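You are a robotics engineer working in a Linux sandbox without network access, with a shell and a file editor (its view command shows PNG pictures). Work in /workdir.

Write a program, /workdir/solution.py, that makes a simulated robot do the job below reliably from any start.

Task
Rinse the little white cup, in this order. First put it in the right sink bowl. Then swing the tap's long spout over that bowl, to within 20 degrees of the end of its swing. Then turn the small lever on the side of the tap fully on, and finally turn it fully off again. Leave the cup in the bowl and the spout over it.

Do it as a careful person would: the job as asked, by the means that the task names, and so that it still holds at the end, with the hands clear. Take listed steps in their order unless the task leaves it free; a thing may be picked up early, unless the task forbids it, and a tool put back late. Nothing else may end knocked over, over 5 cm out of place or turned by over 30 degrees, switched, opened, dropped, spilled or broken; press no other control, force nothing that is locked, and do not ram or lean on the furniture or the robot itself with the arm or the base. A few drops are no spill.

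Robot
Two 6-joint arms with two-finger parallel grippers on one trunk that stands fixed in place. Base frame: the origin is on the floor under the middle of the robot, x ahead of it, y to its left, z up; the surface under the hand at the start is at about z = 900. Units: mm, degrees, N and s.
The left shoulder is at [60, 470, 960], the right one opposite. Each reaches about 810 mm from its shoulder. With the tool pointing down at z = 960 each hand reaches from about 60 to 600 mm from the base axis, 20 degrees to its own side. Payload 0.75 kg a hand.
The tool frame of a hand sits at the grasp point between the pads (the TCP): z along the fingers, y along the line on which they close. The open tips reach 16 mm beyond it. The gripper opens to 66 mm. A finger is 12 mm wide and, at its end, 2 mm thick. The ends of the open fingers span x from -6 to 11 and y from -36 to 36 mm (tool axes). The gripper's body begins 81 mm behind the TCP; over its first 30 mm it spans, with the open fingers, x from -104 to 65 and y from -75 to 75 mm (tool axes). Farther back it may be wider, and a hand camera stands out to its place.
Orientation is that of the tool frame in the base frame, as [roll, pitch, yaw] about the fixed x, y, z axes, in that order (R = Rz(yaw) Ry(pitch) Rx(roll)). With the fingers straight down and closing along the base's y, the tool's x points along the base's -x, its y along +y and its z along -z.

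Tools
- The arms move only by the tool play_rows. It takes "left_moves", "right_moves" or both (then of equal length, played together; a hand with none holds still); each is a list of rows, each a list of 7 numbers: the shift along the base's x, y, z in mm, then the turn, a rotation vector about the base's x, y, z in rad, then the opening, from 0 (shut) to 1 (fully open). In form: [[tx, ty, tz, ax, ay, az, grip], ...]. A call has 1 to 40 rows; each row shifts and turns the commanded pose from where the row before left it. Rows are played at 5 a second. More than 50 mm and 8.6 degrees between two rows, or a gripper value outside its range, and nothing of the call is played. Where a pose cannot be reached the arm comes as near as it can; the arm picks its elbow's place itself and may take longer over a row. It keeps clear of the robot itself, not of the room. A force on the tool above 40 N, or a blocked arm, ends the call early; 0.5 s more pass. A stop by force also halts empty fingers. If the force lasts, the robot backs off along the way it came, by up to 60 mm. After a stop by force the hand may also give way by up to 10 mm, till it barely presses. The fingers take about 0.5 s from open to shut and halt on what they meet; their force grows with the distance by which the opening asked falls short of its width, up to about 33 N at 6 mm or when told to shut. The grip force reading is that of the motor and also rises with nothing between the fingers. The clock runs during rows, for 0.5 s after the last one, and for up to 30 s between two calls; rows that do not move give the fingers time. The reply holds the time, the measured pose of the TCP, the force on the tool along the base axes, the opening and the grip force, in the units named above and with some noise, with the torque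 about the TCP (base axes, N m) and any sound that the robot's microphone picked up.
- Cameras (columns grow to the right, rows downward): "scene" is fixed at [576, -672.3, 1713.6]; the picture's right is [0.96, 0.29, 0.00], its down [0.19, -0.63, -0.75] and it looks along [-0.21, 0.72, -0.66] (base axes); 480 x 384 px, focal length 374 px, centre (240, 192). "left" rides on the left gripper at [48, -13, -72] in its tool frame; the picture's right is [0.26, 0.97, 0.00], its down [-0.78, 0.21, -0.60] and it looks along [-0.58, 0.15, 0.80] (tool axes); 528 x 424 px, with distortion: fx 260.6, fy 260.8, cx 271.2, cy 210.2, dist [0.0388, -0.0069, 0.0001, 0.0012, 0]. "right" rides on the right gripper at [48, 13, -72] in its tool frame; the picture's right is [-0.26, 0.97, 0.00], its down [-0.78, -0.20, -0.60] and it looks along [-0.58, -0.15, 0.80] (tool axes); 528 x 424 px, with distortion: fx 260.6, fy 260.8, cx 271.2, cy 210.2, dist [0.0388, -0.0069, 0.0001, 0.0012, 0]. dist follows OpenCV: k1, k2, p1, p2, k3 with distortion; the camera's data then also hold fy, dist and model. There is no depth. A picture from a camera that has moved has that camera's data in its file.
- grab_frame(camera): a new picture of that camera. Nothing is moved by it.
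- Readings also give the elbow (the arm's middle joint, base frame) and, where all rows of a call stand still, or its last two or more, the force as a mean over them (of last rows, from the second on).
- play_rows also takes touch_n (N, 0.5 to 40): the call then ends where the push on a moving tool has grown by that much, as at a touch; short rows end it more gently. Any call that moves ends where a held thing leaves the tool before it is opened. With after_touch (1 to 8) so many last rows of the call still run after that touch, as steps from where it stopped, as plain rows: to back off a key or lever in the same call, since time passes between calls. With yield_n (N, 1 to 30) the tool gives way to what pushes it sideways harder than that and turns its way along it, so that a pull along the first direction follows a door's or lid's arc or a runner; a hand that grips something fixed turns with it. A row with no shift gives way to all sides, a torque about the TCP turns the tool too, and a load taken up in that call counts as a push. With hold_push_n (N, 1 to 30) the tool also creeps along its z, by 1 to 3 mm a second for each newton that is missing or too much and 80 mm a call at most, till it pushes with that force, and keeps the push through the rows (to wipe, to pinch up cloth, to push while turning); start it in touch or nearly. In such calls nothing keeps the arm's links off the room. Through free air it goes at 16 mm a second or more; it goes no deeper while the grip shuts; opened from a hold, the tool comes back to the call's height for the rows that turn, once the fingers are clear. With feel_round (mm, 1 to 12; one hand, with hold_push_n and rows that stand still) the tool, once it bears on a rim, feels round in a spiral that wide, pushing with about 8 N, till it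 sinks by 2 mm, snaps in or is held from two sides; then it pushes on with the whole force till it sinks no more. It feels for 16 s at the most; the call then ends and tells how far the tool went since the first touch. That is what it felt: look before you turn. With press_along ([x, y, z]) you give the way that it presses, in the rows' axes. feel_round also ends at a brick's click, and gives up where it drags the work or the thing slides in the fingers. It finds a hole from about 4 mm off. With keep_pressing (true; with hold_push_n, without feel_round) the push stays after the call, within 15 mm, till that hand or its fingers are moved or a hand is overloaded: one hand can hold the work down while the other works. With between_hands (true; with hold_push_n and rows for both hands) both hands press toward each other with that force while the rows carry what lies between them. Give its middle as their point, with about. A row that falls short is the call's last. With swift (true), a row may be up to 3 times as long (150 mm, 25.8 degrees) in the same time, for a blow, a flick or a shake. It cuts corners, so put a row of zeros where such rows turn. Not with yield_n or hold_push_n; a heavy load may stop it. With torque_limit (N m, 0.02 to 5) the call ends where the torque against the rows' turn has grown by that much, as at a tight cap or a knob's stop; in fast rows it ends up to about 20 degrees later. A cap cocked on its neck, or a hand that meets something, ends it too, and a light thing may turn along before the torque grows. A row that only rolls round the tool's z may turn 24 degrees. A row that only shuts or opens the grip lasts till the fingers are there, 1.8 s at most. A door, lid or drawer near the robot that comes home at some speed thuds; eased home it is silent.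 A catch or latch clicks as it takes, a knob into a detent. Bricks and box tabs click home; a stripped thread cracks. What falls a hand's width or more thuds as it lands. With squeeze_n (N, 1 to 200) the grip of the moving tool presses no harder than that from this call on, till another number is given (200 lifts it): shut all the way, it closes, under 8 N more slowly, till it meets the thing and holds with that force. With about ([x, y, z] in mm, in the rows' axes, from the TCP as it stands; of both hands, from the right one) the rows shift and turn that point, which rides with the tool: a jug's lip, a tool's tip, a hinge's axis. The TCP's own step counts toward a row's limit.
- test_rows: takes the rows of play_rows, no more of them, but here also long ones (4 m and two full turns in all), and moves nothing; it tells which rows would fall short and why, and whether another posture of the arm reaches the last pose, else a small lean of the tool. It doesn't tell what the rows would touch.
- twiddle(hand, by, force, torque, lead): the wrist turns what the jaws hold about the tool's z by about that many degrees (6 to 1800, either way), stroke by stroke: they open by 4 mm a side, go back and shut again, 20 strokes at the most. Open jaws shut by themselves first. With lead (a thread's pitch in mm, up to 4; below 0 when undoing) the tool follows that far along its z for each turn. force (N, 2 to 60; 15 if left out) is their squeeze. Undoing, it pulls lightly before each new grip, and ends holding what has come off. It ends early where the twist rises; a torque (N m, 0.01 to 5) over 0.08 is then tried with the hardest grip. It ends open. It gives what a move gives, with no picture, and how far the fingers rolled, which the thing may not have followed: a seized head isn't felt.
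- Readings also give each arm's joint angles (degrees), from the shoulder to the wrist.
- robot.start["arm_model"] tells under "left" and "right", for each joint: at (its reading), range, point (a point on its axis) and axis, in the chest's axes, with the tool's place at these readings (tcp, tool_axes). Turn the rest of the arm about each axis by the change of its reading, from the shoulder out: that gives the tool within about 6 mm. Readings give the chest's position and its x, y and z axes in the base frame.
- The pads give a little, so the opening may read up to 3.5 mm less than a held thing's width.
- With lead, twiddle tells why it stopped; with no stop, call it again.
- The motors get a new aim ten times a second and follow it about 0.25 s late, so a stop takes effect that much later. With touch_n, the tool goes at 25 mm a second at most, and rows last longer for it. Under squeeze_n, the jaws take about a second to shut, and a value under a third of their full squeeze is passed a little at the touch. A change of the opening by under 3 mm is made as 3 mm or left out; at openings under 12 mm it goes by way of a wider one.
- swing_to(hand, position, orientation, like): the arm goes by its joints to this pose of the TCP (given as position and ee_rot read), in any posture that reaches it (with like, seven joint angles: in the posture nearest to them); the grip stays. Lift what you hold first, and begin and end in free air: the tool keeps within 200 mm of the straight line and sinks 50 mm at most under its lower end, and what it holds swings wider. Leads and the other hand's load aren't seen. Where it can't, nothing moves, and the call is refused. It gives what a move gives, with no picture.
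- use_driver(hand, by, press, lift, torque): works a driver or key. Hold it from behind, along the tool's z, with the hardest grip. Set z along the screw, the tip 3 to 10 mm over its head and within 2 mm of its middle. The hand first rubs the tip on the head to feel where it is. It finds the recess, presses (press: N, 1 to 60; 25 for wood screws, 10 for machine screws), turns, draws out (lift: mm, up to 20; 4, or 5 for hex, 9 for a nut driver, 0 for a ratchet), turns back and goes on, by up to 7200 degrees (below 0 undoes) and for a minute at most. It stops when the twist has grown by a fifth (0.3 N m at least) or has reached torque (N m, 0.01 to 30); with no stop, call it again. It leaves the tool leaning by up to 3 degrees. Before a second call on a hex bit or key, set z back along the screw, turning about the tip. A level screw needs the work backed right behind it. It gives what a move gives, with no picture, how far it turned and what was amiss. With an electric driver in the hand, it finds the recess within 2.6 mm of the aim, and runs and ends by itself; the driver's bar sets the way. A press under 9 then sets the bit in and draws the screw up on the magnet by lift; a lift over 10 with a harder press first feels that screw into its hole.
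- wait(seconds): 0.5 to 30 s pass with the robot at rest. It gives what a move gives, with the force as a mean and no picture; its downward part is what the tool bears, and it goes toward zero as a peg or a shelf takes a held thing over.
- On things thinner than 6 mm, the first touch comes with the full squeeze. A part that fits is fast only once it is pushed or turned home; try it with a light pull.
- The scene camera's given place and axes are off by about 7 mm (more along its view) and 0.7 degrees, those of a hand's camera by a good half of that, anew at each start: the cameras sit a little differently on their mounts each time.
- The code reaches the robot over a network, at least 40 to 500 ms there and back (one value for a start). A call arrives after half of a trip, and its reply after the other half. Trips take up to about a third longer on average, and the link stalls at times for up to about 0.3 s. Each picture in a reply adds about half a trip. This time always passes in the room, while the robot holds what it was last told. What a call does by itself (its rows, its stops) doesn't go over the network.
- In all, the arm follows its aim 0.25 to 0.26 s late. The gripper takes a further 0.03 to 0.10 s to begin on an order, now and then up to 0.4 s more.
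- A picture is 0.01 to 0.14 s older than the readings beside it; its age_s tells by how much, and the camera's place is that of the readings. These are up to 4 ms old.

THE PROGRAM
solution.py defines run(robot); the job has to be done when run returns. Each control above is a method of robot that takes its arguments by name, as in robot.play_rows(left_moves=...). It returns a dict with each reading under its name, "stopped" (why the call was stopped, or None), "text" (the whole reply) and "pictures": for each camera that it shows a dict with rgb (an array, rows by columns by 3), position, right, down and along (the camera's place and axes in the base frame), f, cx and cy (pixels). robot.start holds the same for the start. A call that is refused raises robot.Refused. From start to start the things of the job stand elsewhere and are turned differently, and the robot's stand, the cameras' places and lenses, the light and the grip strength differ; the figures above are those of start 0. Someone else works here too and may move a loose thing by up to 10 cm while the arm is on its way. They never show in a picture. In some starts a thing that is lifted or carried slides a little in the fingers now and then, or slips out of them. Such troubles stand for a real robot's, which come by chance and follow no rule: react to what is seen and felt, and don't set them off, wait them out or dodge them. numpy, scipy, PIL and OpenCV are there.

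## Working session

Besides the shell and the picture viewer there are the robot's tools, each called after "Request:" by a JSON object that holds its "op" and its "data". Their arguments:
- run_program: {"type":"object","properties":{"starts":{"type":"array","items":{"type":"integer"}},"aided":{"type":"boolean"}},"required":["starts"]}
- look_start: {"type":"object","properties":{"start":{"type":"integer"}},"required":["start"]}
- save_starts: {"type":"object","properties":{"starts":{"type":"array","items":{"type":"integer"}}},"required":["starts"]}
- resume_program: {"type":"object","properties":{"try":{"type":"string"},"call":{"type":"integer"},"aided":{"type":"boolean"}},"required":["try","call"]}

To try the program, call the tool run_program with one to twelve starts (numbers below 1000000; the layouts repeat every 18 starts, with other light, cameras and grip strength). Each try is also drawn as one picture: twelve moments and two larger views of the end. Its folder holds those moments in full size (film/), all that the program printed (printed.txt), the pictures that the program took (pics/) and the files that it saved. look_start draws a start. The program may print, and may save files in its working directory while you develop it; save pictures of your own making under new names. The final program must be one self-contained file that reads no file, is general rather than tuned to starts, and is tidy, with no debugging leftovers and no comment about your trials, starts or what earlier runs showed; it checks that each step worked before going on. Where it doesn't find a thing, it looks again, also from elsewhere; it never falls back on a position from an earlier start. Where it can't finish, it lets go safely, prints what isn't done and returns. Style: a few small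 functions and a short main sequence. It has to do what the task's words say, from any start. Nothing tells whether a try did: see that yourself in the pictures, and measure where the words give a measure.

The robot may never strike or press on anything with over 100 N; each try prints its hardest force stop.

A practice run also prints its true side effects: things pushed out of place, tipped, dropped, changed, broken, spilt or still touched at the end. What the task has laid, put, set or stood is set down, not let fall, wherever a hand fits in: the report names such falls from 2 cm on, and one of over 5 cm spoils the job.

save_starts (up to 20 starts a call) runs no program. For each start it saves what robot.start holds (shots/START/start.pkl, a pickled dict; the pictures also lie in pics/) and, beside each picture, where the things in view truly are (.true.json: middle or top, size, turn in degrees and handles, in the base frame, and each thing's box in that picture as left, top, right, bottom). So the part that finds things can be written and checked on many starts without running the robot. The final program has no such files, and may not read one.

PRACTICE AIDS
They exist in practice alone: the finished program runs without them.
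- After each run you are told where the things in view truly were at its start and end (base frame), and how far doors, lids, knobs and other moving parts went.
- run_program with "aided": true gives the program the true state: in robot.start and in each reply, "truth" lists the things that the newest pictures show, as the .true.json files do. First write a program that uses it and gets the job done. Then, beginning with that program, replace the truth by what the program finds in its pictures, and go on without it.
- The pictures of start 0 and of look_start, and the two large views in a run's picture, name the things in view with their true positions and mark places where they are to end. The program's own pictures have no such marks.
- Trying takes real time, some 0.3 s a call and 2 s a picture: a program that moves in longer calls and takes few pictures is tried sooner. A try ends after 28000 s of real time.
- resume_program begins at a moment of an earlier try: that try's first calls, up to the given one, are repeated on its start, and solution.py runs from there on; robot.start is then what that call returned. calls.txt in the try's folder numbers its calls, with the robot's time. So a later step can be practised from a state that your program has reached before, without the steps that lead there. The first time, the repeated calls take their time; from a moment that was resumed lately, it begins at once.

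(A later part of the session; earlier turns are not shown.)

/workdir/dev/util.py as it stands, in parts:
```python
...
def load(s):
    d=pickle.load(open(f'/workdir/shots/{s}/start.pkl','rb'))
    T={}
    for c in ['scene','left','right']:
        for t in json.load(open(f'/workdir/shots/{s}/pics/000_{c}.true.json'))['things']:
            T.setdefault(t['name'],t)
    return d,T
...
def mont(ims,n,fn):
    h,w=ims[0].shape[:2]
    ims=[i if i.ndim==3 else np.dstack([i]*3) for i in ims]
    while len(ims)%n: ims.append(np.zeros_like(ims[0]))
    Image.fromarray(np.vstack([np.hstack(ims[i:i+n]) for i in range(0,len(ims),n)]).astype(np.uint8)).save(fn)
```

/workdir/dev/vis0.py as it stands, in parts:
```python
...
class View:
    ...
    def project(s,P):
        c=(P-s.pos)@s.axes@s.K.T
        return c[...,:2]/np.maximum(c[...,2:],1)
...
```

View /workdir/dev/a.png

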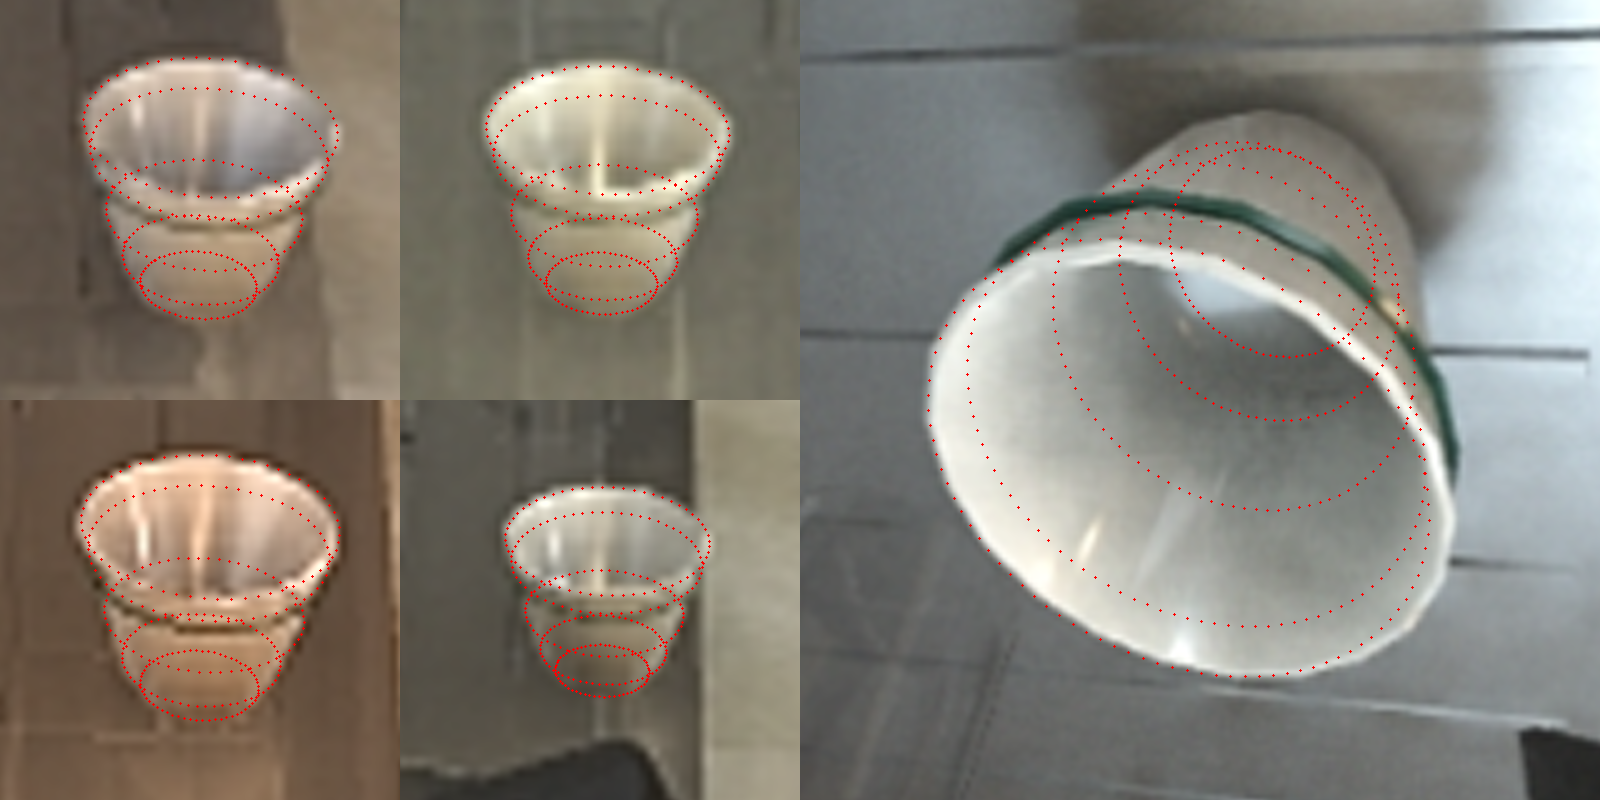

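```bash
cd /workdir; cat > dev/core.py <<'E'
"""Put the cup in the right sink bowl, swing the spout over it, turn the tap on and off.

All places are in the sink's frame (mm): its origin is on the floor under the middle of the
right bowl, x points to the wall behind the tap, y to the left bowl and z up. Things are
found by laying their outlines, as short 3D segments, over the edges in a picture.
"""
from collections import namedtuple

import cv2
import numpy as np
from scipy.spatial.transform import Rotation as Rot

UP = np.array([0.0, 0.0, 1.0])
BOARD_Z, FLOOR_Z, BOWL_HALF = 903.0, 754.0, 161.5
TAP = np.array([205.0, 175.0, 0.0])
CUP_RADIUS, CUP_HEIGHT, CUP_TAPER = 32.0, 49.0, 16.0
JAWS, WRIST, STRETCH = 66.0, 200.0, 584.0

Joint = namedtuple("Joint", "name pivot axis points radius span hold limits")
SPOUT = Joint("spout", TAP + 1178 * UP, UP, np.array([-1.0, 0, 0]), 10, (30, 175), 150, (-50, 50))
LEVER = Joint("lever", TAP + [0, -50, 958], np.array([0, -1.0, 0]), UP, 5, (18, 78), 64, (0, 50))


class Trouble(Exception):
    """A step could not be done."""


# ---------------------------------------------------------------- shapes

def unit(v):
    return v / (np.linalg.norm(v, axis=-1, keepdims=True) + 1e-9)


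def turn(axis, degrees):
    return Rot.from_rotvec(np.multiply.outer(degrees, axis), degrees=True)


def tool(heading, pitch, lean=0, spin=0):
    """Fingers down, raised by pitch toward the heading, leant sideways and spun."""
    return Rot.from_euler("ZXY", [heading, lean, 180 - pitch], degrees=True) * turn(UP, spin)


def handle(joint, angle):
    return joint.pivot + turn(joint.axis, angle).apply(joint.points * joint.hold)


def chain(points):
    return np.stack([points[..., :-1, :], points[..., 1:, :]], -2)


def line(a, b, n):
    return chain(np.linspace(a, b, n + 1))


def ring(middle, radius, n, power=2):
    t = np.linspace(0, 2 * np.pi, n + 1)
    way = np.stack([np.cos(t), np.sin(t), 0 * t], 1)
    return chain(middle + radius * way / np.linalg.norm(way, power, axis=1)[:, None])


def rod(a, b, radius, eye, n):
    side = unit(np.cross(b - a, eye - a)) * radius
    return np.vstack([line(a + side, b + side, n), line(a - side, b - side, n)])


def sink_outline(eye):
    plate = [[80, -517, 902], [-200, -517, 902], [-200, 560, 902], [240, 560, 902], [240, -150, 902]]
    parts = [line(a, b, n) for a, b, n in zip(plate, plate[1:], (16, 45, 14, 28))]
    for y in (0, 370):
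        parts += [ring([0, y, BOARD_Z], BOWL_HALF, 96, 5), ring([0, y, FLOOR_Z + 1], 29, 16)]
    parts += [rod(TAP + 905 * UP, TAP + 991 * UP, 22, eye, 12),
              rod(TAP + 1000 * UP, TAP + 1150 * UP, 10, eye, 14),
              rod(LEVER.pivot + [0, 23, 0], LEVER.pivot - [0, 5, 0], 15, eye, 5)]
    return np.vstack(parts)


def joint_outline(joint, angle, eye):
    way = turn(joint.axis, angle).apply(joint.points)
    near, far = (joint.pivot + way * r for r in joint.span)
    if joint is SPOUT:
        bend = joint.pivot + 200 * way
        end = rod(bend - 15 * UP, bend - 35 * UP, joint.radius, eye, 3)
    else:
        side = 3 * unit(np.cross(way, eye - far))
        end = line(far - side, far + side, 6)
    return np.vstack([rod(near, far, joint.radius, eye, 16), end])


def cup_outline(mouth, axis, eye):
    """Rim, band, foot and sides of cups with these middles of the mouth and axes."""
    height = ((eye - mouth) * axis).sum(1)
    out = eye - mouth - height[:, None] * axis
    frame = np.stack([unit(out), np.cross(axis, unit(out)), axis], 1)
    cone = CUP_RADIUS + np.tan(np.radians(CUP_TAPER)) * height
    edge = np.arccos(np.clip(cone / np.linalg.norm(out, axis=1), -1, 0.99))[:, None]
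    rim = np.where(height[:, None] > 0, np.pi, edge)

    def curve(angle, radius, depth):
        local = np.broadcast_arrays(radius * np.cos(angle), radius * np.sin(angle), -depth)
        return chain(mouth[:, None] + np.stack(local, -1) @ frame)

    wall = np.linspace(28, 20.5, 8), np.linspace(14, 40, 8)
    return np.concatenate([curve(rim * np.linspace(-1, 1, 49), CUP_RADIUS - 0.4, 0.5),
                           curve(edge * np.linspace(-1, 1, 13), 30.3, 10),
                           curve(edge * np.linspace(-1, 1, 9), 19.5, 43),
                           curve(edge, *wall), curve(-edge, *wall)], 1)


def finger_outline(width):
    parts = []
    for sign, x in ((-1, 2), (1, -1)):
        corners = np.array([[14, 17, -20], [6.5, 2.5, 16], [6.5, 0, 16], [-3.3, 0, 16], [-20.5, 4.3, -35]])
        a, b, c, d, e = (corners + [x, width / 2, 0]) * [1, sign, 1]
        parts += [line(a, b, 14), line(c, d, 6), line(d, e, 14)]
    return np.vstack(parts)


def finger_hulls(width):
    corners = np.array([[x * half, y, z] for half, thick, z in ((10, 4, 18), (28, 26, -38), (34, 34, -70))
                        for x in (-1, 1) for y in (-1, thick)])
    return [(corners + [2, width / 2, 0]) * [1, sign, 1] for sign in (-1, 1)]


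# ---------------------------------------------------------------- seeing

class View:
    """A picture, as the direction and clearness of its edges, with its camera's pose."""

    def __init__(self, picture):
        self.lens = np.array([[picture["f"], 0, picture["cx"]],
                              [0, picture.get("fy", picture["f"]), picture["cy"]], [0, 0, 1]])
        self.eye = np.array(picture["position"], float)
        self.axes = Rot.from_matrix(np.transpose([picture[k] for k in ("right", "down", "along")]))
        rgb = np.asarray(picture["rgb"], np.float32)
        maps = cv2.initUndistortRectifyMap(self.lens, np.array(picture.get("dist", [0] * 5), float),
                                           None, self.lens, rgb.shape[1::-1], cv2.CV_32FC1)
        self.free = cv2.remap(np.ones(rgb.shape[:2], np.uint8), *maps, cv2.INTER_NEAREST)
        self.rgb = cv2.remap(rgb, *maps, cv2.INTER_LINEAR, borderMode=cv2.BORDER_REPLICATE)
        light = cv2.GaussianBlur(np.log(self.rgb + 25), (0, 0), 0.8)
        gx, gy = cv2.Sobel(light, -1, 1, 0) / 8, cv2.Sobel(light, -1, 0, 1) / 8
        tensor = np.dstack([t.mean(2) for t in (gy * gy - gx * gx, -2 * gx * gy, gx * gx + gy * gy)])
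        tensor = cv2.GaussianBlur(tensor, (0, 0), 0.7)
        size = np.sqrt(tensor[..., 2]) + 1e-6
        self.edges = tensor[..., :2] / (size * (cv2.dilate(size, np.ones((5, 5))) + 0.015))[..., None]

    def move(self, rotation, shift, about=0):
        self.eye = rotation.apply(self.eye - about) + about + shift
        self.axes = rotation * self.axes

    def pixels(self, points):
        seen = (points - self.eye).reshape(-1, 3) @ (self.axes.as_matrix() @ self.lens.T)
        seen = seen.astype(np.float32).reshape(points.shape)
        return np.clip(seen[..., :2] / np.maximum(seen[..., 2:], 1e-3), -9000, 9000)

    def hide(self, corners):
        cv2.fillConvexPoly(self.free, cv2.convexHull(self.pixels(corners).astype(np.int32)), 0)
        self.edges = self.edges * self.free[..., None]

    def shows(self, outline):
        at = self.pixels(outline.mean(1))[None]
        return cv2.remap(self.free, at, None, cv2.INTER_NEAREST)[0] > 0

    def match(self, outlines, blur=0):
        """How well each outline lies along the picture's edges: 0 by chance, 1 at best."""
        ends = self.pixels(outlines)
        a, b = ends[..., 0, :], ends[..., 1, :]
        edges = cv2.GaussianBlur(self.edges, (0, 0), blur) if blur else self.edges
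        found = cv2.remap(edges, (a + b) / 2, None, cv2.INTER_LINEAR)
        x, y = b[..., 0] - a[..., 0], b[..., 1] - a[..., 1]
        along = (found[..., 0] * (x * x - y * y) + found[..., 1] * 2 * x * y) / (x * x + y * y + 1e-9)
        return along.mean(1) * np.hypot(1, blur / 1.5)

    def quality(self, outline):
        """The match of the part of one outline that is in view."""
        return self.match(outline[None])[0] / max(self.shows(outline).mean(), 0.15)


def search(rate, spread, coarse=8, n=400):
    """The parameters, about zero with this spread, that rate best from blurred to sharp."""
    rng = np.random.default_rng(0)
    spread = np.array(spread, float)
    tries = rng.normal(size=(4 * n, len(spread))) * spread
    for blur in coarse * np.array([1, 1, .8, .6, .5, .4, .3, .2, .15, .1, .1, 0, 0, 0]):
        best = tries[np.argsort(0.003 * ((tries / spread) ** 2).sum(1) - rate(tries, blur))[:40]]
        i, j, k = rng.integers(0, 40, (3, n))
        jitter = rng.normal(size=(n, len(spread))) * spread * 0.004 * (blur + 0.5)
        tries = np.vstack([best, best[i // 2] + (best[j] - best[k]) * rng.uniform(.2, .8, (n, 1)) + jitter])
    return best[0]


def displaced(outline, moves, about):
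    """The outline after each move: a shift, and a rotation vector in degrees about a point."""
    turns = Rot.from_rotvec(moves[:, 3:], degrees=True).inv().as_matrix()
    points = (outline - about).reshape(-1, 3) @ turns + (about + moves[:, None, :3])
    return points.reshape(len(moves), *outline.shape)


def align(view, outline, spread, about, coarse=8):
    """Move the view's camera so that the outline fits; return that rotation and shift."""
    move = search(lambda q, blur: view.match(displaced(outline, q, about), blur), spread, coarse)
    rotation = Rot.from_rotvec(-move[3:], degrees=True)
    shift = about - rotation.apply(about + move[:3])
    view.move(rotation, shift)
    return rotation, shift


def fit_cup(view, mouth, axis, shift, tilt, coarse=8):
    """The mouth and axis of the cup near the given ones, and how well it shows there."""
    def poses(q):
        return mouth + q[:, :3], Rot.from_rotvec(q[:, 3:], degrees=True).apply(axis)

    best = search(lambda q, blur: view.match(cup_outline(*poses(q), view.eye), blur),
                  [*np.ones(3) * shift, tilt, tilt, tilt], coarse, 250)
    mouths, axes = poses(best[None])
    return mouths[0], axes[0], view.quality(cup_outline(mouths, axes, view.eye)[0])


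def scan_board(view):
    """The mouth of the likeliest cup that stands on the drainboard, and how well it shows."""
    x, y = np.mgrid[-250:120:4, -560:-165:4].reshape(2, -1)
    mouths = np.stack([x, y, 0 * x + BOARD_Z + CUP_HEIGHT], 1)
    rates = view.match(cup_outline(mouths, UP + 0 * mouths, view.eye), 1)
    mouth, _, quality = fit_cup(view, mouths[rates.argmax()], UP, (3, 3, 1), 1, 2)
    return mouth, quality


def joint_angle(joint, views):
    angles = np.arange(joint.limits[0] - 6, joint.limits[1] + 6.1, 0.5)
    rates = sum(view.match(np.array([joint_outline(joint, a, view.eye) for a in angles]), 0.7)
                for view in views)
    return angles[rates.argmax()], rates.max()


class Scene:
    """The fixed camera, and where the sink lies in the robot's base frame."""

    def __init__(self, robot):
        self.robot = robot
        for _ in range(3):
            view = self.grab()
            eye, axes = view.eye, view.axes
            ahead = np.array([500.0, 0, 0])
            view.move(Rot.identity(), -ahead)
            align(view, sink_outline(view.eye), (70, 100, .1, .01, .01, 3), BOARD_Z * UP)
            align(view, sink_outline(view.eye), (8, 8, 8, .7, .7, .7), view.eye, 4)
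            if view.quality(sink_outline(view.eye)) > 0.3:
                break
        else:
            raise Trouble("the sink was not found")
        self.eye, self.axes = view.eye, view.axes
        self.rotation = turn(UP, (view.axes * axes.inv()).as_rotvec(degrees=True)[2])
        self.shift = (view.eye - self.rotation.apply(eye)) * [1, 1, 0]

    def grab(self):
        return View(self.robot.grab_frame(camera="scene")["pictures"]["scene"])

    def look(self):
        view = self.grab()
        view.eye, view.axes = self.eye, self.axes
        return view

    def from_base(self, point):
        return self.rotation.apply(point) + self.shift


# ---------------------------------------------------------------- moving

class Arm:
    """One arm, with what its camera has shown of the error in its readings."""

    def __init__(self, robot, side, scene):
        self.robot, self.side, self.scene = robot, side, scene
        self.reply, self.grip = robot.start, 1.0
        self.twist, self.offset, self.mount = Rot.identity(), np.zeros(3), np.zeros(3)
        self.home = self.aim = self.reading()
        self.shoulder = scene.from_base(np.add(robot.start["arm_model"][side]["point"][1],
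                                               robot.start["chest position"]))

    def read(self, name):
        return self.reply[f"{self.side}_{name}"]

    def reading(self):
        rotation = Rot.from_euler("xyz", self.read("ee_rot"), degrees=True)
        return self.scene.from_base(self.read("position")), self.scene.rotation * rotation

    def pose(self):
        place, rotation = self.reading()
        return place + self.offset, self.twist * rotation

    def as_read(self, place, rotation):
        return place - self.offset, self.twist.inv() * rotation

    def play(self, aims, step=30, **options):
        """Move the commanded pose through these aims; tell whether nothing stopped it."""
        rows, to_base = [], self.scene.rotation.inv()
        for place, rotation in aims:
            move = to_base.apply([place - self.aim[0], (rotation * self.aim[1].inv()).as_rotvec()])
            n = int(max(np.linalg.norm(move, axis=1) / (step, 0.12))) + 1
            rows += [(move.ravel() / n).tolist() + [self.grip]] * n
            self.aim = place, rotation
        rows.append([0.0] * 6 + [self.grip])
        for i in range(0, len(rows), 40):
            self.reply = self.robot.play_rows(**{f"{self.side}_moves": rows[i:i + 40]}, **options)
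            if self.reply["stopped"]:
                self.aim = self.reading()
                return False
        return True

    def go(self, *poses, **options):
        return self.play([self.as_read(*pose) for pose in poses], **options)

    def reach(self, place, rotation, step=30):
        """Go to a pose in free air and take out what the soft joints leave over."""
        free = self.go((place, rotation), step=step)
        for _ in range(3):
            miss = place - self.pose()[0]
            if not free or not 2 < np.linalg.norm(miss) < 25:
                break
            free = self.play([(self.aim[0] + miss, self.aim[1])])
        return free and np.linalg.norm(place - self.pose()[0]) < 6

    def swing(self, place, rotation):
        place, rotation = aim = self.as_read(place, rotation)
        to_base = self.scene.rotation.inv()
        self.reply = self.robot.swing_to(
            hand=self.side, position=to_base.apply(place - self.scene.shift).tolist(),
            orientation=(to_base * rotation).as_euler("xyz", degrees=True).tolist(),
            like=self.read("joint angles"))
        self.aim = self.reading() if self.reply["stopped"] else aim

    def jaws(self, width, **options):
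        self.grip = width / JAWS
        self.play([self.aim] * 3, **options)
        return self.read("gripper_width")

    def grab(self):
        view = View(self.robot.grab_frame(camera=self.side)["pictures"][self.side])
        view.move(self.scene.rotation, self.scene.shift)
        view.move(self.twist, self.offset + self.pose()[1].apply(self.mount), self.reading()[0])
        return view

    def look(self):
        view, (place, rotation) = self.grab(), self.pose()
        for hull in finger_hulls(self.read("gripper_width")):
            view.hide(place + rotation.apply(hull))
        return view

    def calibrate(self):
        """Find from the open fingers' outline how the camera sits on its mount."""
        view, (place, rotation) = self.grab(), self.pose()
        view.move(rotation.inv(), -place, place)
        outline, eye = finger_outline(self.read("gripper_width")), view.eye
        align(view, outline, (4, 3, 4, .25, .25, .25), eye)
        if view.quality(outline) > 0.5:
            self.mount = self.mount + view.eye - eye

    def locate(self):
        """Find from the sink's outline where the hand truly is; return the view, or None."""
        view, place = self.look(), self.pose()[0]
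        outline = sink_outline(view.eye)
        ahead = unit(outline[:, 0] - view.eye) @ view.axes.apply(UP) > 0.55
        rotation, shift = align(view, outline[ahead], (8, 8, 8, 3, 3, 3), view.eye)
        if view.quality(sink_outline(view.eye)) < 0.3:
            return None
        self.twist = rotation * self.twist
        self.offset = self.offset + rotation.apply(place) + shift - place
        return view


# ---------------------------------------------------------------- the cup

HAND = np.array([[x, y, z] for x in (-25, 30) for y in (-75, 75) for z in (-81, -111)]
                + [[x, y, z] for x in (-104, 65) for y in (-22, 26) for z in (-78, -115)]
                + [[25, y, z] for y in (-35, 35) for z in (-160, -200, -230)], float)


def pinch(mouth, heading, pitch):
    """The pose that takes an upright cup by its wall, on the left of the heading."""
    wall = turn(UP, heading).apply([0, CUP_RADIUS - 4, -10])
    return mouth + wall, tool(heading, pitch, -CUP_TAPER)


def bowl_clearance(points):
    half = np.interp(points[..., 2] - FLOOR_Z, [0, 11, 36, 149], [100, 125, 146, BOWL_HALF])
    inside = half - np.linalg.norm(points[..., :2], 5, axis=-1)
    return np.maximum(inside, points[..., 2] - BOARD_Z)


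def plan_set_down(arm, from_mouth, rotation):
    """The roomiest pose within reach, turned only about the vertical, that stands the cup in the bowl."""
    x, y = np.mgrid[-60:61:4, -60:61:4].reshape(2, -1)
    mouths = np.stack([x, y, 0 * x + FLOOR_Z + CUP_HEIGHT], 1)
    plans = []
    for swivel in turn(UP, np.arange(-180, 180, 5)):
        places, turned = mouths + swivel.apply(from_mouth), swivel * rotation
        stretch = np.linalg.norm(places - turned.apply(WRIST * UP) - arm.shoulder, axis=1)
        room = bowl_clearance(places[:, None] + turned.apply(HAND)).min(1)
        worth = np.minimum(room, 15 + 1.5 * (STRETCH - stretch)) - 0.03 * np.hypot(x, y)
        plans.append((worth.max(), places[worth.argmax()], turned))
    return max(plans, key=lambda plan: plan[0])


def backed(pose, distance):
    return pose[0] - distance * pose[1].apply(UP), pose[1]


def raised(pose, height):
    return pose[0] + height * UP, pose[1]


def run(robot):
    scene = Scene(robot)
    right, left = Arm(robot, "right", scene), Arm(robot, "left", scene)
    right.go((np.array([-110, -280, 1160.0]), tool(0, -10)))
    right.calibrate()
    view = right.locate()
    print('hand scan', scan_board(view))
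    board = right.twist, right.offset
    pitch = max(range(25, 46, 5), key=lambda p: plan_set_down(right, *pinch(0 * UP, 0, p))[0] - 0.4 * p)
    worth, *low = plan_set_down(right, *pinch(0 * UP, 0, pitch))
    print('plan', pitch, worth, low[0], low[1].as_euler('ZXY', degrees=True))
    right.go(raised(low, 230))
    right.calibrate()
    right.locate()
    bowl = right.twist, right.offset
    right.twist, right.offset = board
    right.go((np.array([-110, -280, 1160.0]), tool(0, -10)))
    mouth, quality = scan_board(scene.look())
    right.grip = 40 / JAWS
    right.reach(*backed(pinch(mouth, 0, pitch), 70))
    mouth, axis, quality = fit_cup(right.look(), mouth, UP, 10, 2)
    right.reach(*backed(pinch(mouth, 0, pitch), 40))
    right.reach(*pinch(mouth, 0, pitch), step=10)
    mouth, axis, quality = fit_cup(right.look(), mouth, UP, 5, 3)
    right.jaws(0)
    right.go(raised(right.pose(), 50), step=15)
    mouth, axis, quality = fit_cup(right.look(), mouth + 45 * UP, UP, 5, 8)
    scene.look()
    place, rotation = right.pose()
    held = rotation.inv().apply([mouth - place, axis])
    level = Rot.align_vectors([UP], [axis])[0]
    worth, *low = plan_set_down(right, level.apply(place - mouth), level * rotation)
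    print('plan', pitch, worth, low[0], low[1].as_euler('ZXY', degrees=True))
    right.twist, right.offset = bowl
    right.go((np.array([place[0] / 2, -100, 990]), rotation), raised(low, 190))
    for h in (100, 30, 15, 10, 5, 0, -5, -10):
        right.go(raised(low, h), step=15)
        if h in (100, 30, -10):
            place, rotation = right.pose()
            m, a, q = fit_cup(right.look(), place + rotation.apply(held[0]), rotation.apply(held[1]), 4, 6)
            print('held', rotation.inv().apply([m - place, a]).round(2).tolist(), held.round(2).tolist())
    scene.look()
    right.jaws(30)
    right.go(backed(low, 35), raised(backed(low, 35), 200), step=20)
    right.jaws(JAWS)
    right.locate()
    right.go((np.array([-110, -280, 1160.0]), tool(0, -10)))

    left.calibrate()
    left.locate()
    angle, q = joint_angle(SPOUT, [scene.look()])
    grasp = handle(SPOUT, angle), tool(-55, 88, 0, -90)
    left.go(backed(grasp, 90))
    view = left.locate()
    angle, q = joint_angle(SPOUT, [view])
    left.reach(*grasp, step=15)
    left.look()
    left.jaws(0, squeeze_n=15)
    left.go(*[(handle(SPOUT, a), tool(-55, 88, 0, -90)) for a in np.linspace(angle, 47, 14)])
    scene.look()
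    left.jaws(JAWS)
    left.go(backed(left.pose(), 170))
    view = left.locate()
    joint_angle(SPOUT, [view]), joint_angle(SPOUT, [scene.look()])
    grasp = handle(LEVER, 0), tool(-8, 75, 0, 180)
    left.swing(*backed(grasp, 200))
    left.locate()
    for target in (58, -8):
        left.go(backed(grasp, 120))
        view = left.locate()
        joint_angle(LEVER, [scene.look()])
        angle, q = joint_angle(LEVER, [view])
        left.grip = 44 / JAWS
        left.reach(*backed((handle(LEVER, angle), grasp[1]), 45))
        left.reach(handle(LEVER, angle), grasp[1], step=12)
        left.look()
        left.jaws(0, squeeze_n=15)
        left.go(*[(handle(LEVER, a), grasp[1]) for a in np.linspace(angle, target, 12)])
        left.look(), scene.look()
        left.jaws(44)
        left.go(backed(left.pose(), 50))
        left.grip = 1.0
    left.go(backed(grasp, 120))
    view = left.locate()
    joint_angle(LEVER, [scene.look()])
    angle, q = joint_angle(LEVER, [view])
E
cat > dev/wrap.py <<'E'


# ======== development wrapper ========
import pickle as _pk, time as _tm, traceback as _tb
np.set_printoptions(suppress=True, precision=1, linewidth=200)
_LOG=[]; _ST={}
def _f(x):
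    if isinstance(x,Rot): return 'R'+str(x.as_rotvec(degrees=True).round(1))
    if isinstance(x,(tuple,list)): return '('+' '.join(_f(y) for y in x)+')'
    if isinstance(x,np.ndarray): return np.array2string(x,precision=2) if abs(x).max()<=1 else str(x)
    if isinstance(x,(float,np.floating)): return f'{x:.2f}'
    return str(x)[:60]
class _Robot:
    def __init__(s,r): s.r=r; s.start=r.start; s.Refused=r.Refused; s.n=0
    def __getattr__(s,name):
        def call(**kw):
            s.n+=1
            r=getattr(s.r,name)(**kw)
            tr=''
            for t in r.get('truth') or []:
                if t['name']=='sink right': _ST['o']=np.array(t['top'])*[1,1,0]
            for t in r.get('truth') or []:
                v={'kahawa cup':lambda:f"cup{np.array(t['centre'])-_ST.get('o',0)}t{t['tilt']}",'sink swivel spout':lambda:f"sp{t['now']}",'sink tap lever':lambda:f"lv{t['now']}",'tea glass':lambda:f"gl{np.array(t['centre'])-_ST.get('o',0)}"}.get(t['name'])
                if v and _ST.get(t['name'])!=v(): _ST[t['name']]=v(); tr+=' TRUE '+v()
            if name=='grab_frame':
                _ST['pic']=r['pictures'][kw['camera']]; _ST['n']=s.n
                if tr: print(f'   #{s.n} pic',kw['camera'],tr)
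            else: _ST['tr']=_ST.get('tr','')+tr; _ST['n']=s.n
            return r
        return call
def _wrap(owner,name,after):
    f=owner[name] if isinstance(owner,dict) else getattr(owner,name)
    def g(*a,**k):
        t=_tm.process_time(); r=f(*a,**k); _ST['dt']=_tm.process_time()-t; after(r,*a,**k); return r
    if isinstance(owner,dict): owner[name]=g
    else: setattr(owner,name,g)
def _moved(r,s,*a,**k):
    p,R=s.reading(); snd=[l for l in s.reply['text'].split('\n') if 'sound' in l or 'heard' in l or 'short' in l]
    print(f"   #{_ST['n']} {s.side[0]} t{s.reply['time']} at{s.pose()[0]} lag{p-s.aim[0]} {np.degrees((R*s.aim[1].inv()).magnitude()):.0f} F{np.round(s.read('contact_force')).astype(int)} w{s.read('gripper_width')} g{s.read('grip_force'):.0f} J{np.round(s.read('joint angles')).astype(int)[3:]}",s.reply['stopped'] or '',*snd,_ST.pop('tr',''))
def _viewed(v,s,*a,**k):
    v.n=_ST['n']; _LOG.append(dict(n=v.n,cam=getattr(s,'side','scene'),pic=_ST['pic'],view=v,reply={k:x for k,x in getattr(s,'reply',{}).items() if k not in('pictures','text')},pose=s.pose() if hasattr(s,'pose') else None,fits=[],truth={k:x for k,x in _ST.items() if k.startswith(('kah','sink','tea'))}))
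def _note(v,x):
    for e in _LOG:
        if e['view'] is v: e['fits'].append(x)
_wrap(Arm,'play',_moved); _wrap(Arm,'swing',_moved); _wrap(Arm,'grab',_viewed); _wrap(Scene,'grab',_viewed)
_wrap(View,'quality',lambda r,*a:_ST.update(q=r))
_wrap(Scene,'__init__',lambda r,s,*a:print('sink',-s.rotation.inv().apply(s.shift),_f(s.rotation),'q',_f(_ST['q']),'dt',_f(_ST['dt'])))
_wrap(Arm,'calibrate',lambda r,s,*a:(print('mount',s.side,s.mount,'q',_f(_ST['q'])),_LOG[-1]['fits'].append(('mount',))))
_wrap(Arm,'locate',lambda r,s,*a,**k:(print(f"locate #{_ST['n']}",s.side,s.offset,_f(s.twist),'q',_f(_ST['q']),'' if r else 'FAILED'),_LOG[-1]['fits'].append(('sink',s.offset,s.twist,s.reading(),bool(r)))))
_wrap(globals(),'fit_cup',lambda r,v,*a,**k:(print(f'fit_cup #{v.n}',_f(r),'dt',_f(_ST['dt'])),_note(v,('cup',*r))))
_wrap(globals(),'joint_angle',lambda r,j,vs:(print('angle',j.name,[v.n for v in vs if v],_f(r)),[_note(v,(j.name,r)) for v in vs]))
_run=run
def run(robot):
    try: _run(_Robot(robot))
    except Exception: print(_tb.format_exc())
    for e in _LOG:
        v=e.pop('view'); e['eye'],e['axes'],e['free']=v.eye,v.axes,v.free
    _pk.dump(_LOG,open('log.pkl','wb'))
    print('\n'.join([' '*60]*45))
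E
cat dev/core.py dev/wrap.py > solution.py
cd dev; cat > t7.py <<'E'
from util import *; from core import *; import time
class Fake:
    def __init__(s,d): s.start=d
    def grab_frame(s,camera): return s.start
np.set_printoptions(suppress=True,precision=1)
for s in range(20):
    d,T=load(s); r=Fake(d); t=time.time(); sc=Scene(r); o=np.array(T['sink right']['top'])*[1,1,0]; t1=time.time()
    v=sc.look(); m,q=scan_board(v); t2=time.time()
    L=Arm(r,'left',sc); L.calibrate(); lv=L.locate()
    print(s,sc.from_base(o),'q %.2f'%v.quality(sink_outline(v.eye)),'cup',m-(T['kahawa cup']['centre']-o)-[0,0,25],'%.2f'%q,np.round(joint_angle(SPOUT,[v]),2),np.round(joint_angle(LEVER,[v]),2),L.mount,L.offset,lv and '%.2f'%lv.quality(sink_outline(lv.eye)),'%.1f %.1f'%(t1-t,t2-t1))
E
python3 t7.py
```

```text
0 [-0.1 -8.8  0. ] q 0.53 cup [ 2.6 -8.7  0.2] 0.44 [-9.5  0.6] [0.  0.2] [ 0.3  0.8 -3.6] [ 1.3 10.1  2.8] 0.70 0.7 0.2
1 [-1.3 -2.8  0. ] q 0.51 cup [-0.1  8.5 -0. ] 0.59 [-10.    0.5] [1.  0.5] [-2.6  0.5  5.2] [-10.   -4.4   2.4] 0.69 0.7 0.3
2 [ 2.6 -0.9  0. ] q 0.69 cup [ 0.2 -1.8 -0.2] 0.63 [-10.5   0.7] [0.  0.6] [-0.6  0.6  2.9] [-8.2 -4.2  5.5] 0.70 0.6 0.2
3 [10.1  2.2  0. ] q 0.68 cup [-0.2 -2.4  0.2] 0.60 [-10.5   0.6] [0.  0.6] [ 0.1  4.  -2.6] [-6.1 -3.5  3.6] 0.77 0.6 0.2
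4 [-8.9 10.   0. ] q 0.64 cup [ 1.5 -0.1 -0.1] 0.44 [-10.    0.7] [-0.5  0.4] [1.2 1.7 3.6] [11.  -6.3 -3.5] 0.71 0.6 0.2
5 [10.9  1.6  0. ] q 0.60 cup [ 3.1 -1.  -0.3] 0.45 [53.   0.7] [-1.   0.5] [1.2 0.1 0.7] [-9.4 -2.9  3.6] 0.71 0.6 0.2
6 [-11.   10.3   0. ] q 0.53 cup [-0.1 -1.1  0.1] 0.70 [-42.    0.6] [0.  0.7] [-1.8 -0.9  4. ] [ 4.6 -9.8  0.5] 0.68 0.6 0.2
7 [-7.2  3.7  0. ] q 0.58 cup [-0.1 -2.1 -0.1] 0.65 [-43.    0.6] [0.  0.6] [3.4 1.  1. ] [ 3.3 -3.3  1.6] 0.71 0.6 0.2
8 [-17.4  12.8   0. ] q 0.60 cup [-1.1 -2.3  0.1] 0.63 [-11.    0.6] [0.5 0.5] [-2. -3.  5.] [10.1 -6.   1.1] 0.71 0.6 0.2Traceback (most recent call last):
  File "/workdir/dev/t7.py", line 7, in <module>
    d,T=load(s); r=Fake(d); t=time.time(); sc=Scene(r); o=np.array(T['sink right']['top'])*[1,1,0]; t1=time.time()
                                              ~~~~~^^^
  File "/workdir/dev/core.py", line 249, in __init__
    raise Trouble("the sink was not found")
core.Trouble: the sink was not found
```

Request:
{"op": "run_program", "data": {"starts": [2], "aided": true}}

```text
start 2: the program ran to its end; ended at 4 s after 4 calls; force stops 0; side effects: none; picture: runs/003_start2/film.png
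truly, at the start (base frame, mm): kahawa cup middle [419.0, -175.0, 927.0], turned 7.0 degrees; sink right top [490.0, 55.0, 754.0], turned -90.0 degrees; sink swivel spout middle [630.0, 241.0, 1136.0], turned to -10.0 degrees (shut -50.0, open 50.0); sink tap lever middle [695.0, 181.0, 969.0], turned to 0.0 degrees (shut 0.0, open 50.0); microwave door middle [379.0, -595.0, 1021.0], turned to 0.0 degrees (shut 0.0, open 100.0); microwave power middle [231.0, -721.0, 1040.0], turned to 100.0 degrees (shut 0.0, open 100.0); microwave timer middle [231.0, -721.0, 965.0], turned to 0.0 degrees (shut 0.0, open 180.0); microwave middle [457.0, -723.0, 1017.0], turned -134.0 degrees; tea glass middle [516.0, -280.0, 943.0], turned -90.0 degrees; white plate middle [688.0, -375.0, 1168.0], turned 0.0 degrees; white plate middle [688.0, -341.0, 1168.0], turned 0.0 degrees; white plate middle [688.0, -307.0, 1168.0], turned 0.0 degrees; white plate middle [688.0, -273.0, 1168.0], turned 0.0 degrees; dish rack middle [686.0, -290.0, 1054.0], turned -90.0 degrees; vacuum flask middle [543.0, 806.0, 1011.0], turned -30.0 degrees
truly, at the end (base frame, mm): kahawa cup middle [419.0, -175.0, 927.0], turned 7.0 degrees; sink right top [490.0, 55.0, 754.0], turned -90.0 degrees; sink swivel spout middle [630.0, 241.0, 1136.0], turned to -10.0 degrees (shut -50.0, open 50.0); sink tap lever middle [695.0, 181.0, 969.0], turned to 0.0 degrees (shut 0.0, open 50.0); tea glass middle [516.0, -280.0, 943.0], turned -90.0 degrees; white plate middle [688.0, -239.0, 1168.0], turned 0.0 degrees; white plate middle [688.0, -273.0, 1168.0], turned 0.0 degrees; white plate middle [688.0, -307.0, 1168.0], turned 0.0 degrees; white plate middle [688.0, -341.0, 1168.0], turned 0.0 degrees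; dish rack middle [686.0, -290.0, 1054.0], turned -90.0 degrees; white plate middle [688.0, -375.0, 1168.0], turned 0.0 degrees; microwave door middle [379.0, -595.0, 1021.0], turned to 0.0 degrees (shut 0.0, open 100.0); vacuum flask middle [543.0, 806.0, 1011.0], turned -30.0 degrees
truly, parts that move: sink swivel spout turns from -50 (shut) to 50 (open) degrees: -10 at the start, -10 to -10 on the way, -10 at the end; sink tap lever turns from 0 (shut) to 50 (open) degrees: 0 at the start, 0 to 0 on the way, 0 at the end; microwave door turns from 0 (shut) to 100 (open) degrees: 0 at the start, 0 to 0 on the way, 0 at the end; microwave power turns from 0 (shut) to 100 (open) degrees: 100 at the start, 100 to 100 on the way, 100 at the end; microwave timer turns from 0 (shut) to 180 (open) degrees: 0 at the start, 0 to 0 on the way, 0 at the end
```

```bash
cd /workdir; cat > dev/p <<'E'
#!/bin/bash
d=${1:+$(ls -d /workdir/runs/$1*)}; d=${d:-$(ls -d /workdir/runs/* | tail -1)}
for x in $d; do echo "== $x"; grep -v '^ *$' $x/printed.txt | sed -E 's/ +/ /g; s/\[ /[/g; s/ \]/]/g' | cut -c1-${W:-220}; done
E
chmod +x dev/p; dev/p
```

```text
== /workdir/runs/003_start2
 #1 pic scene TRUE cup[-71. -230. 927.]t0 TRUE sp-10.0 TRUE lv0.0 TRUE gl[26. -335. 943.]
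sink [487. 56.2 -0.] R[-0. -0. -0.8] q 0.69 dt 0.66
 #2 r t3.3 at[-108.4 -280.6 1157.7] lag[1.6 -0.6 -2.3] 1 F[-18 -14 -20] w65.9 g0 J[42 6 125 37] 
mount right [-5.9 -0.5 6.9] q 0.63
locate #4 right [0. 0. 0.] R[0. 0. 0.] q 0.29 FAILED
Traceback (most recent call last):
 File "solution.py", line 550, in run
 try: _run(_Robot(robot))
 ~~~~^^^^^^^^^^^^^^^
 File "solution.py", line 417, in run
 print('hand scan', scan_board(view))
 ~~~~~~~~~~^^^^^^
 File "solution.py", line 222, in scan_board
 rates = view.match(cup_outline(mouths, UP + 0 * mouths, view.eye), 1)
 ^^^^^^^^^^
AttributeError: 'NoneType' object has no attribute 'match'
```

```bash
cd /workdir/dev; cat > show.py <<'E'
"""show.py run[:n,n,..] ... -> a.png with the fitted outlines"""
import sys,glob,os
from util import *; import core; from core import *
def entries(r): return pickle.load(open(glob.glob(f'/workdir/runs/{int(r):03d}_*/log.pkl')[0],'rb'))
def view(e):
    v=View(e['pic']); v.eye,v.axes=e['eye'],e['axes']; v.free=e['free']; v.edges=v.edges*v.free[...,None]; return v
def dots(im,v,o,col,k):
    for u,s in zip(v.pixels(o.mean(1)),v.shows(o)):
        if abs(u).max()<2000: cv2.circle(im,tuple(int(round(x*16)) for x in (u+.5)*k-.5),18 if s else 8,col,-1,cv2.LINE_AA,4)
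def render(e,k=1,v=None,label=''):
    v=v or view(e); im=cv2.resize((255*(v.rgb/255)**.8).astype('uint8'),None,fx=k,fy=k,interpolation=cv2.INTER_CUBIC)
    for f in e['fits']:
        if f[0]=='sink': dots(im,v,sink_outline(v.eye),(255,0,0),k)
        if f[0]=='cup': dots(im,v,cup_outline(f[1][None],f[2][None],v.eye)[0],(255,0,255),k)
        if f[0] in('spout','lever') and f[1] is not None: dots(im,v,joint_outline(SPOUT if f[0]=='spout' else LEVER,np.ravel(f[1])[0],v.eye),(0,255,0),k)
    cv2.putText(im,f"{label}#{e['n']} {e['cam']}",(5,18),0,.6,(255,255,0),2)
    return cv2.resize(im,(int(528*k),int(424*k)))
if __name__=='__main__':
    ims=[];k=float(os.environ.get('K',1))
    for a in sys.argv[1:]:
        r,_,ns=a.partition(':')
        ims+=[render(e,k,label=r) for e in entries(r) if not ns or str(e['n']) in ns.split(',') or e['cam']==ns]
    mont(ims,min(len(ims),int(3.1/k)),'/workdir/dev/a.png')
E
python3 show.py 3:4
```

```text
(no output)
```

View /workdir/dev/a.png

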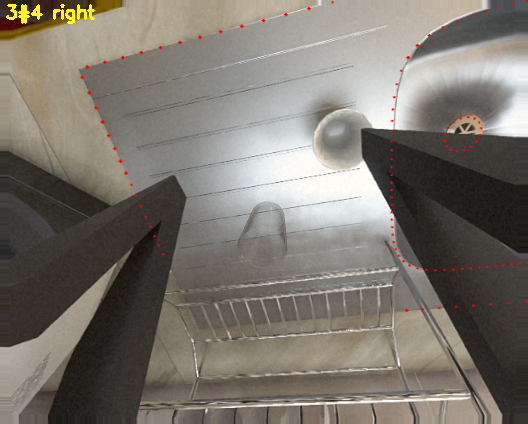

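```bash
cd /workdir/dev; cat > t8.py <<'E'
from util import *; from vis0 import *
V,D=pickle.load(open('V2.pkl','rb'))
X,Y=np.meshgrid(np.arange(-300,300,1.),np.arange(-130,-560,-1.))
def rect(v,z=903,X=X,Y=Y):
    uv=v.project(np.dstack([X,Y,X*0+z])).astype(np.float32)
    return cv2.remap(v.rgb,uv[...,0],uv[...,1],cv2.INTER_CUBIC).astype(np.float32)
a=np.median([rect(v) for n,v in V if 'scene' in n],0); b=rect(V[40][1])
from scipy.signal import find_peaks
for im in (a,b):
    g=im.mean(2); g=g-cv2.GaussianBlur(g,(0,0),5); p=-g[150:330].mean(0); i=find_peaks(p,height=1)[0]; print([(int(j-300),round(float(p[j]),1)) for j in i])
X2,Y2=np.meshgrid(np.arange(-280,-230,1.),np.arange(380,480,1.))
for k in (1,5,7,9,21): print(rect(V[k][1],900,X2,Y2).mean(0)[:,2].astype(int)[10:45])
a=np.clip((a-cv2.GaussianBlur(a,(0,0),8))*6+128,0,255)
mont([a,b],2,'a.png')
E
python3 t8.py
```

```text
[(-254, 11.2), (-246, 23.8), (-197, 23.8), (-170, 2.7), (-139, 6.2), (-98, 1.7), (-89, 1.2), (-58, 2.1), (-20, 8.6), (18, 2.7), (59, 3.5), (99, 4.4), (111, 1.6), (125, 1.1), (140, 5.8), (155, 1.8), (181, 1.9), (238, 4.3), (258, 1.6)]
[(-230, 6.0), (-200, 11.5), (-166, 31.4), (-140, 39.0), (-137, 11.7), (-100, 44.3), (-60, 35.5), (-19, 27.5), (21, 9.9), (51, 1.1), (58, 3.6), (65, 3.3), (97, 4.6), (105, 5.0), (136, 4.4), (146, 6.1), (165, 4.2), (174, 7.5), (185, 14.5), (200, 9.3), (238, 1.8), (285, 8.6)]
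[  7  12  17  22  27  32  37  42  47  52  57  63  68  74  79  85  87  54
  14  46  72  35   3   1  36 100 121 111 121 132 135 136 137 137 137]
[ 10  13  16  18  21  23  25  28  31  33  36  39  42  45  47  50  49  24
   4  21  23   3   0   7  47  91 103 100 111 120 121 123 123 123 124]
[  0   0   0   0   0   1   3   5   7   9  11  13  15  18  20  23  23   8
   0   9   8   0   0   3  39  78  76  77 102 111 117 120 121 121 121]
[ 61  66  71  76  82  87  92  97 102 107 113 118 123 128 129 129 129  79
   9  37  80  34   2   0   6  52  86  82 107 121 125 126 127 128 128]
[ 13  16  20  23  26  30  34  37  41  45  49  53  57  61  65  70  73  45
   2  20  56  19   0   0  11  74  96  80  97 109 112 114 115 115 115]
```

View /workdir/dev/a.png

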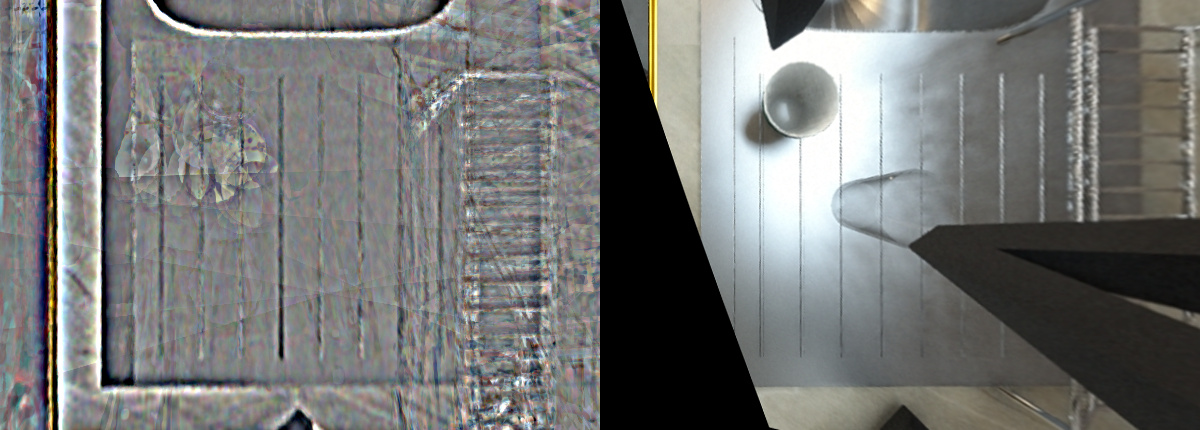

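```bash
cd /workdir; python3 - <<'E'
s=open('dev/core.py').read()
s=s.replace("[[80, -517, 902], [-200, -517, 902]","[[80, -516, 902], [-200, -516, 902]")
s=s.replace("    for y in (0, 370):\n","    parts += [line([x, -488, BOARD_Z], [x, -207, BOARD_Z], 7) for x in range(-140, 61, 40)]\n    parts += [line([-245, -600, 900], [-245, 600, 900], 40)]\n    for y in (0, 370):\n")
s=s.replace("np.array([-110, -280, 1160.0]), tool(0, -10)","np.array([-130, -290, 1150.0]), tool(30, 0)")
s=s.replace("sink_outline(view.eye)) < 0.3:","sink_outline(view.eye)) < 0.2:")
open('dev/core.py','w').write(s)
E
cat dev/core.py dev/wrap.py > solution.py
```

```text
(no output)
```

Request:
{"op": "run_program", "data": {"starts": [2], "aided": true}}

```text
start 2: the program ran to its end; ended at 110 s after 95 calls; force stops 1, the hardest at 40 N; side effects: spilled 43 ml or g; something was spilt; picture: runs/004_start2/film.png
truly, at the start (base frame, mm): kahawa cup middle [419.0, -175.0, 927.0], turned 7.0 degrees; sink right top [490.0, 55.0, 754.0], turned -90.0 degrees; sink swivel spout middle [630.0, 241.0, 1136.0], turned to -10.0 degrees (shut -50.0, open 50.0); sink tap lever middle [695.0, 181.0, 969.0], turned to 0.0 degrees (shut 0.0, open 50.0); microwave door middle [379.0, -595.0, 1021.0], turned to 0.0 degrees (shut 0.0, open 100.0); microwave power middle [231.0, -721.0, 1040.0], turned to 100.0 degrees (shut 0.0, open 100.0); microwave timer middle [231.0, -721.0, 965.0], turned to 0.0 degrees (shut 0.0, open 180.0); microwave middle [457.0, -723.0, 1017.0], turned -134.0 degrees; tea glass middle [516.0, -280.0, 943.0], turned -90.0 degrees; white plate middle [688.0, -375.0, 1168.0], turned 0.0 degrees; white plate middle [688.0, -341.0, 1168.0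], turned 0.0 degrees; white plate middle [688.0, -307.0, 1168.0], turned 0.0 degrees; white plate middle [688.0, -273.0, 1168.0], turned 0.0 degrees; dish rack middle [686.0, -290.0, 1054.0], turned -90.0 degrees; vacuum flask middle [543.0, 806.0, 1011.0], turned -30.0 degrees
truly, at the end (base frame, mm): kahawa cup middle [449.0, -46.0, 778.0], turned 23.0 degrees; sink swivel spout middle [633.0, 209.0, 1136.0], turned to 18.8 degrees (shut -50.0, open 50.0); sink tap lever middle [695.0, 181.0, 969.0], turned to -0.0 degrees (shut 0.0, open 50.0); tea glass middle [516.0, -280.0, 943.0], turned -90.0 degrees; microwave door middle [379.0, -595.0, 1021.0], turned to 0.0 degrees (shut 0.0, open 100.0); white plate middle [688.0, -307.0, 1168.0], turned 0.0 degrees; white plate middle [688.0, -341.0, 1168.0], turned 0.0 degrees; white plate middle [688.0, -273.0, 1168.0], turned 0.0 degrees; dish rack middle [686.0, -290.0, 1054.0], turned -90.0 degrees; white plate middle [688.0, -375.0, 1168.0], turned 0.0 degrees; white plate middle [688.0, -239.0, 1168.0], turned 0.0 degrees; sink plug middle [695.0, 530.0, 916.0], turned -90.0 degrees; sponge middle [800.0, 500.0, 916.0]
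truly, parts that move: sink swivel spout turns from -50 (shut) to 50 (open) degrees: -10 at the start, -10 to 49.7 on the way, 18.8 at the end; sink tap lever turns from 0 (shut) to 50 (open) degrees: 0 at the start, 0 to 50 on the way, -0 at the end; microwave door turns from 0 (shut) to 100 (open) degrees: 0 at the start, 0 to 0 on the way, 0 at the end; microwave power turns from 0 (shut) to 100 (open) degrees: 100 at the start, 100 to 100 on the way, 100 at the end; microwave timer turns from 0 (shut) to 180 (open) degrees: 0 at the start, 0 to 0 on the way, 0 at the end
```

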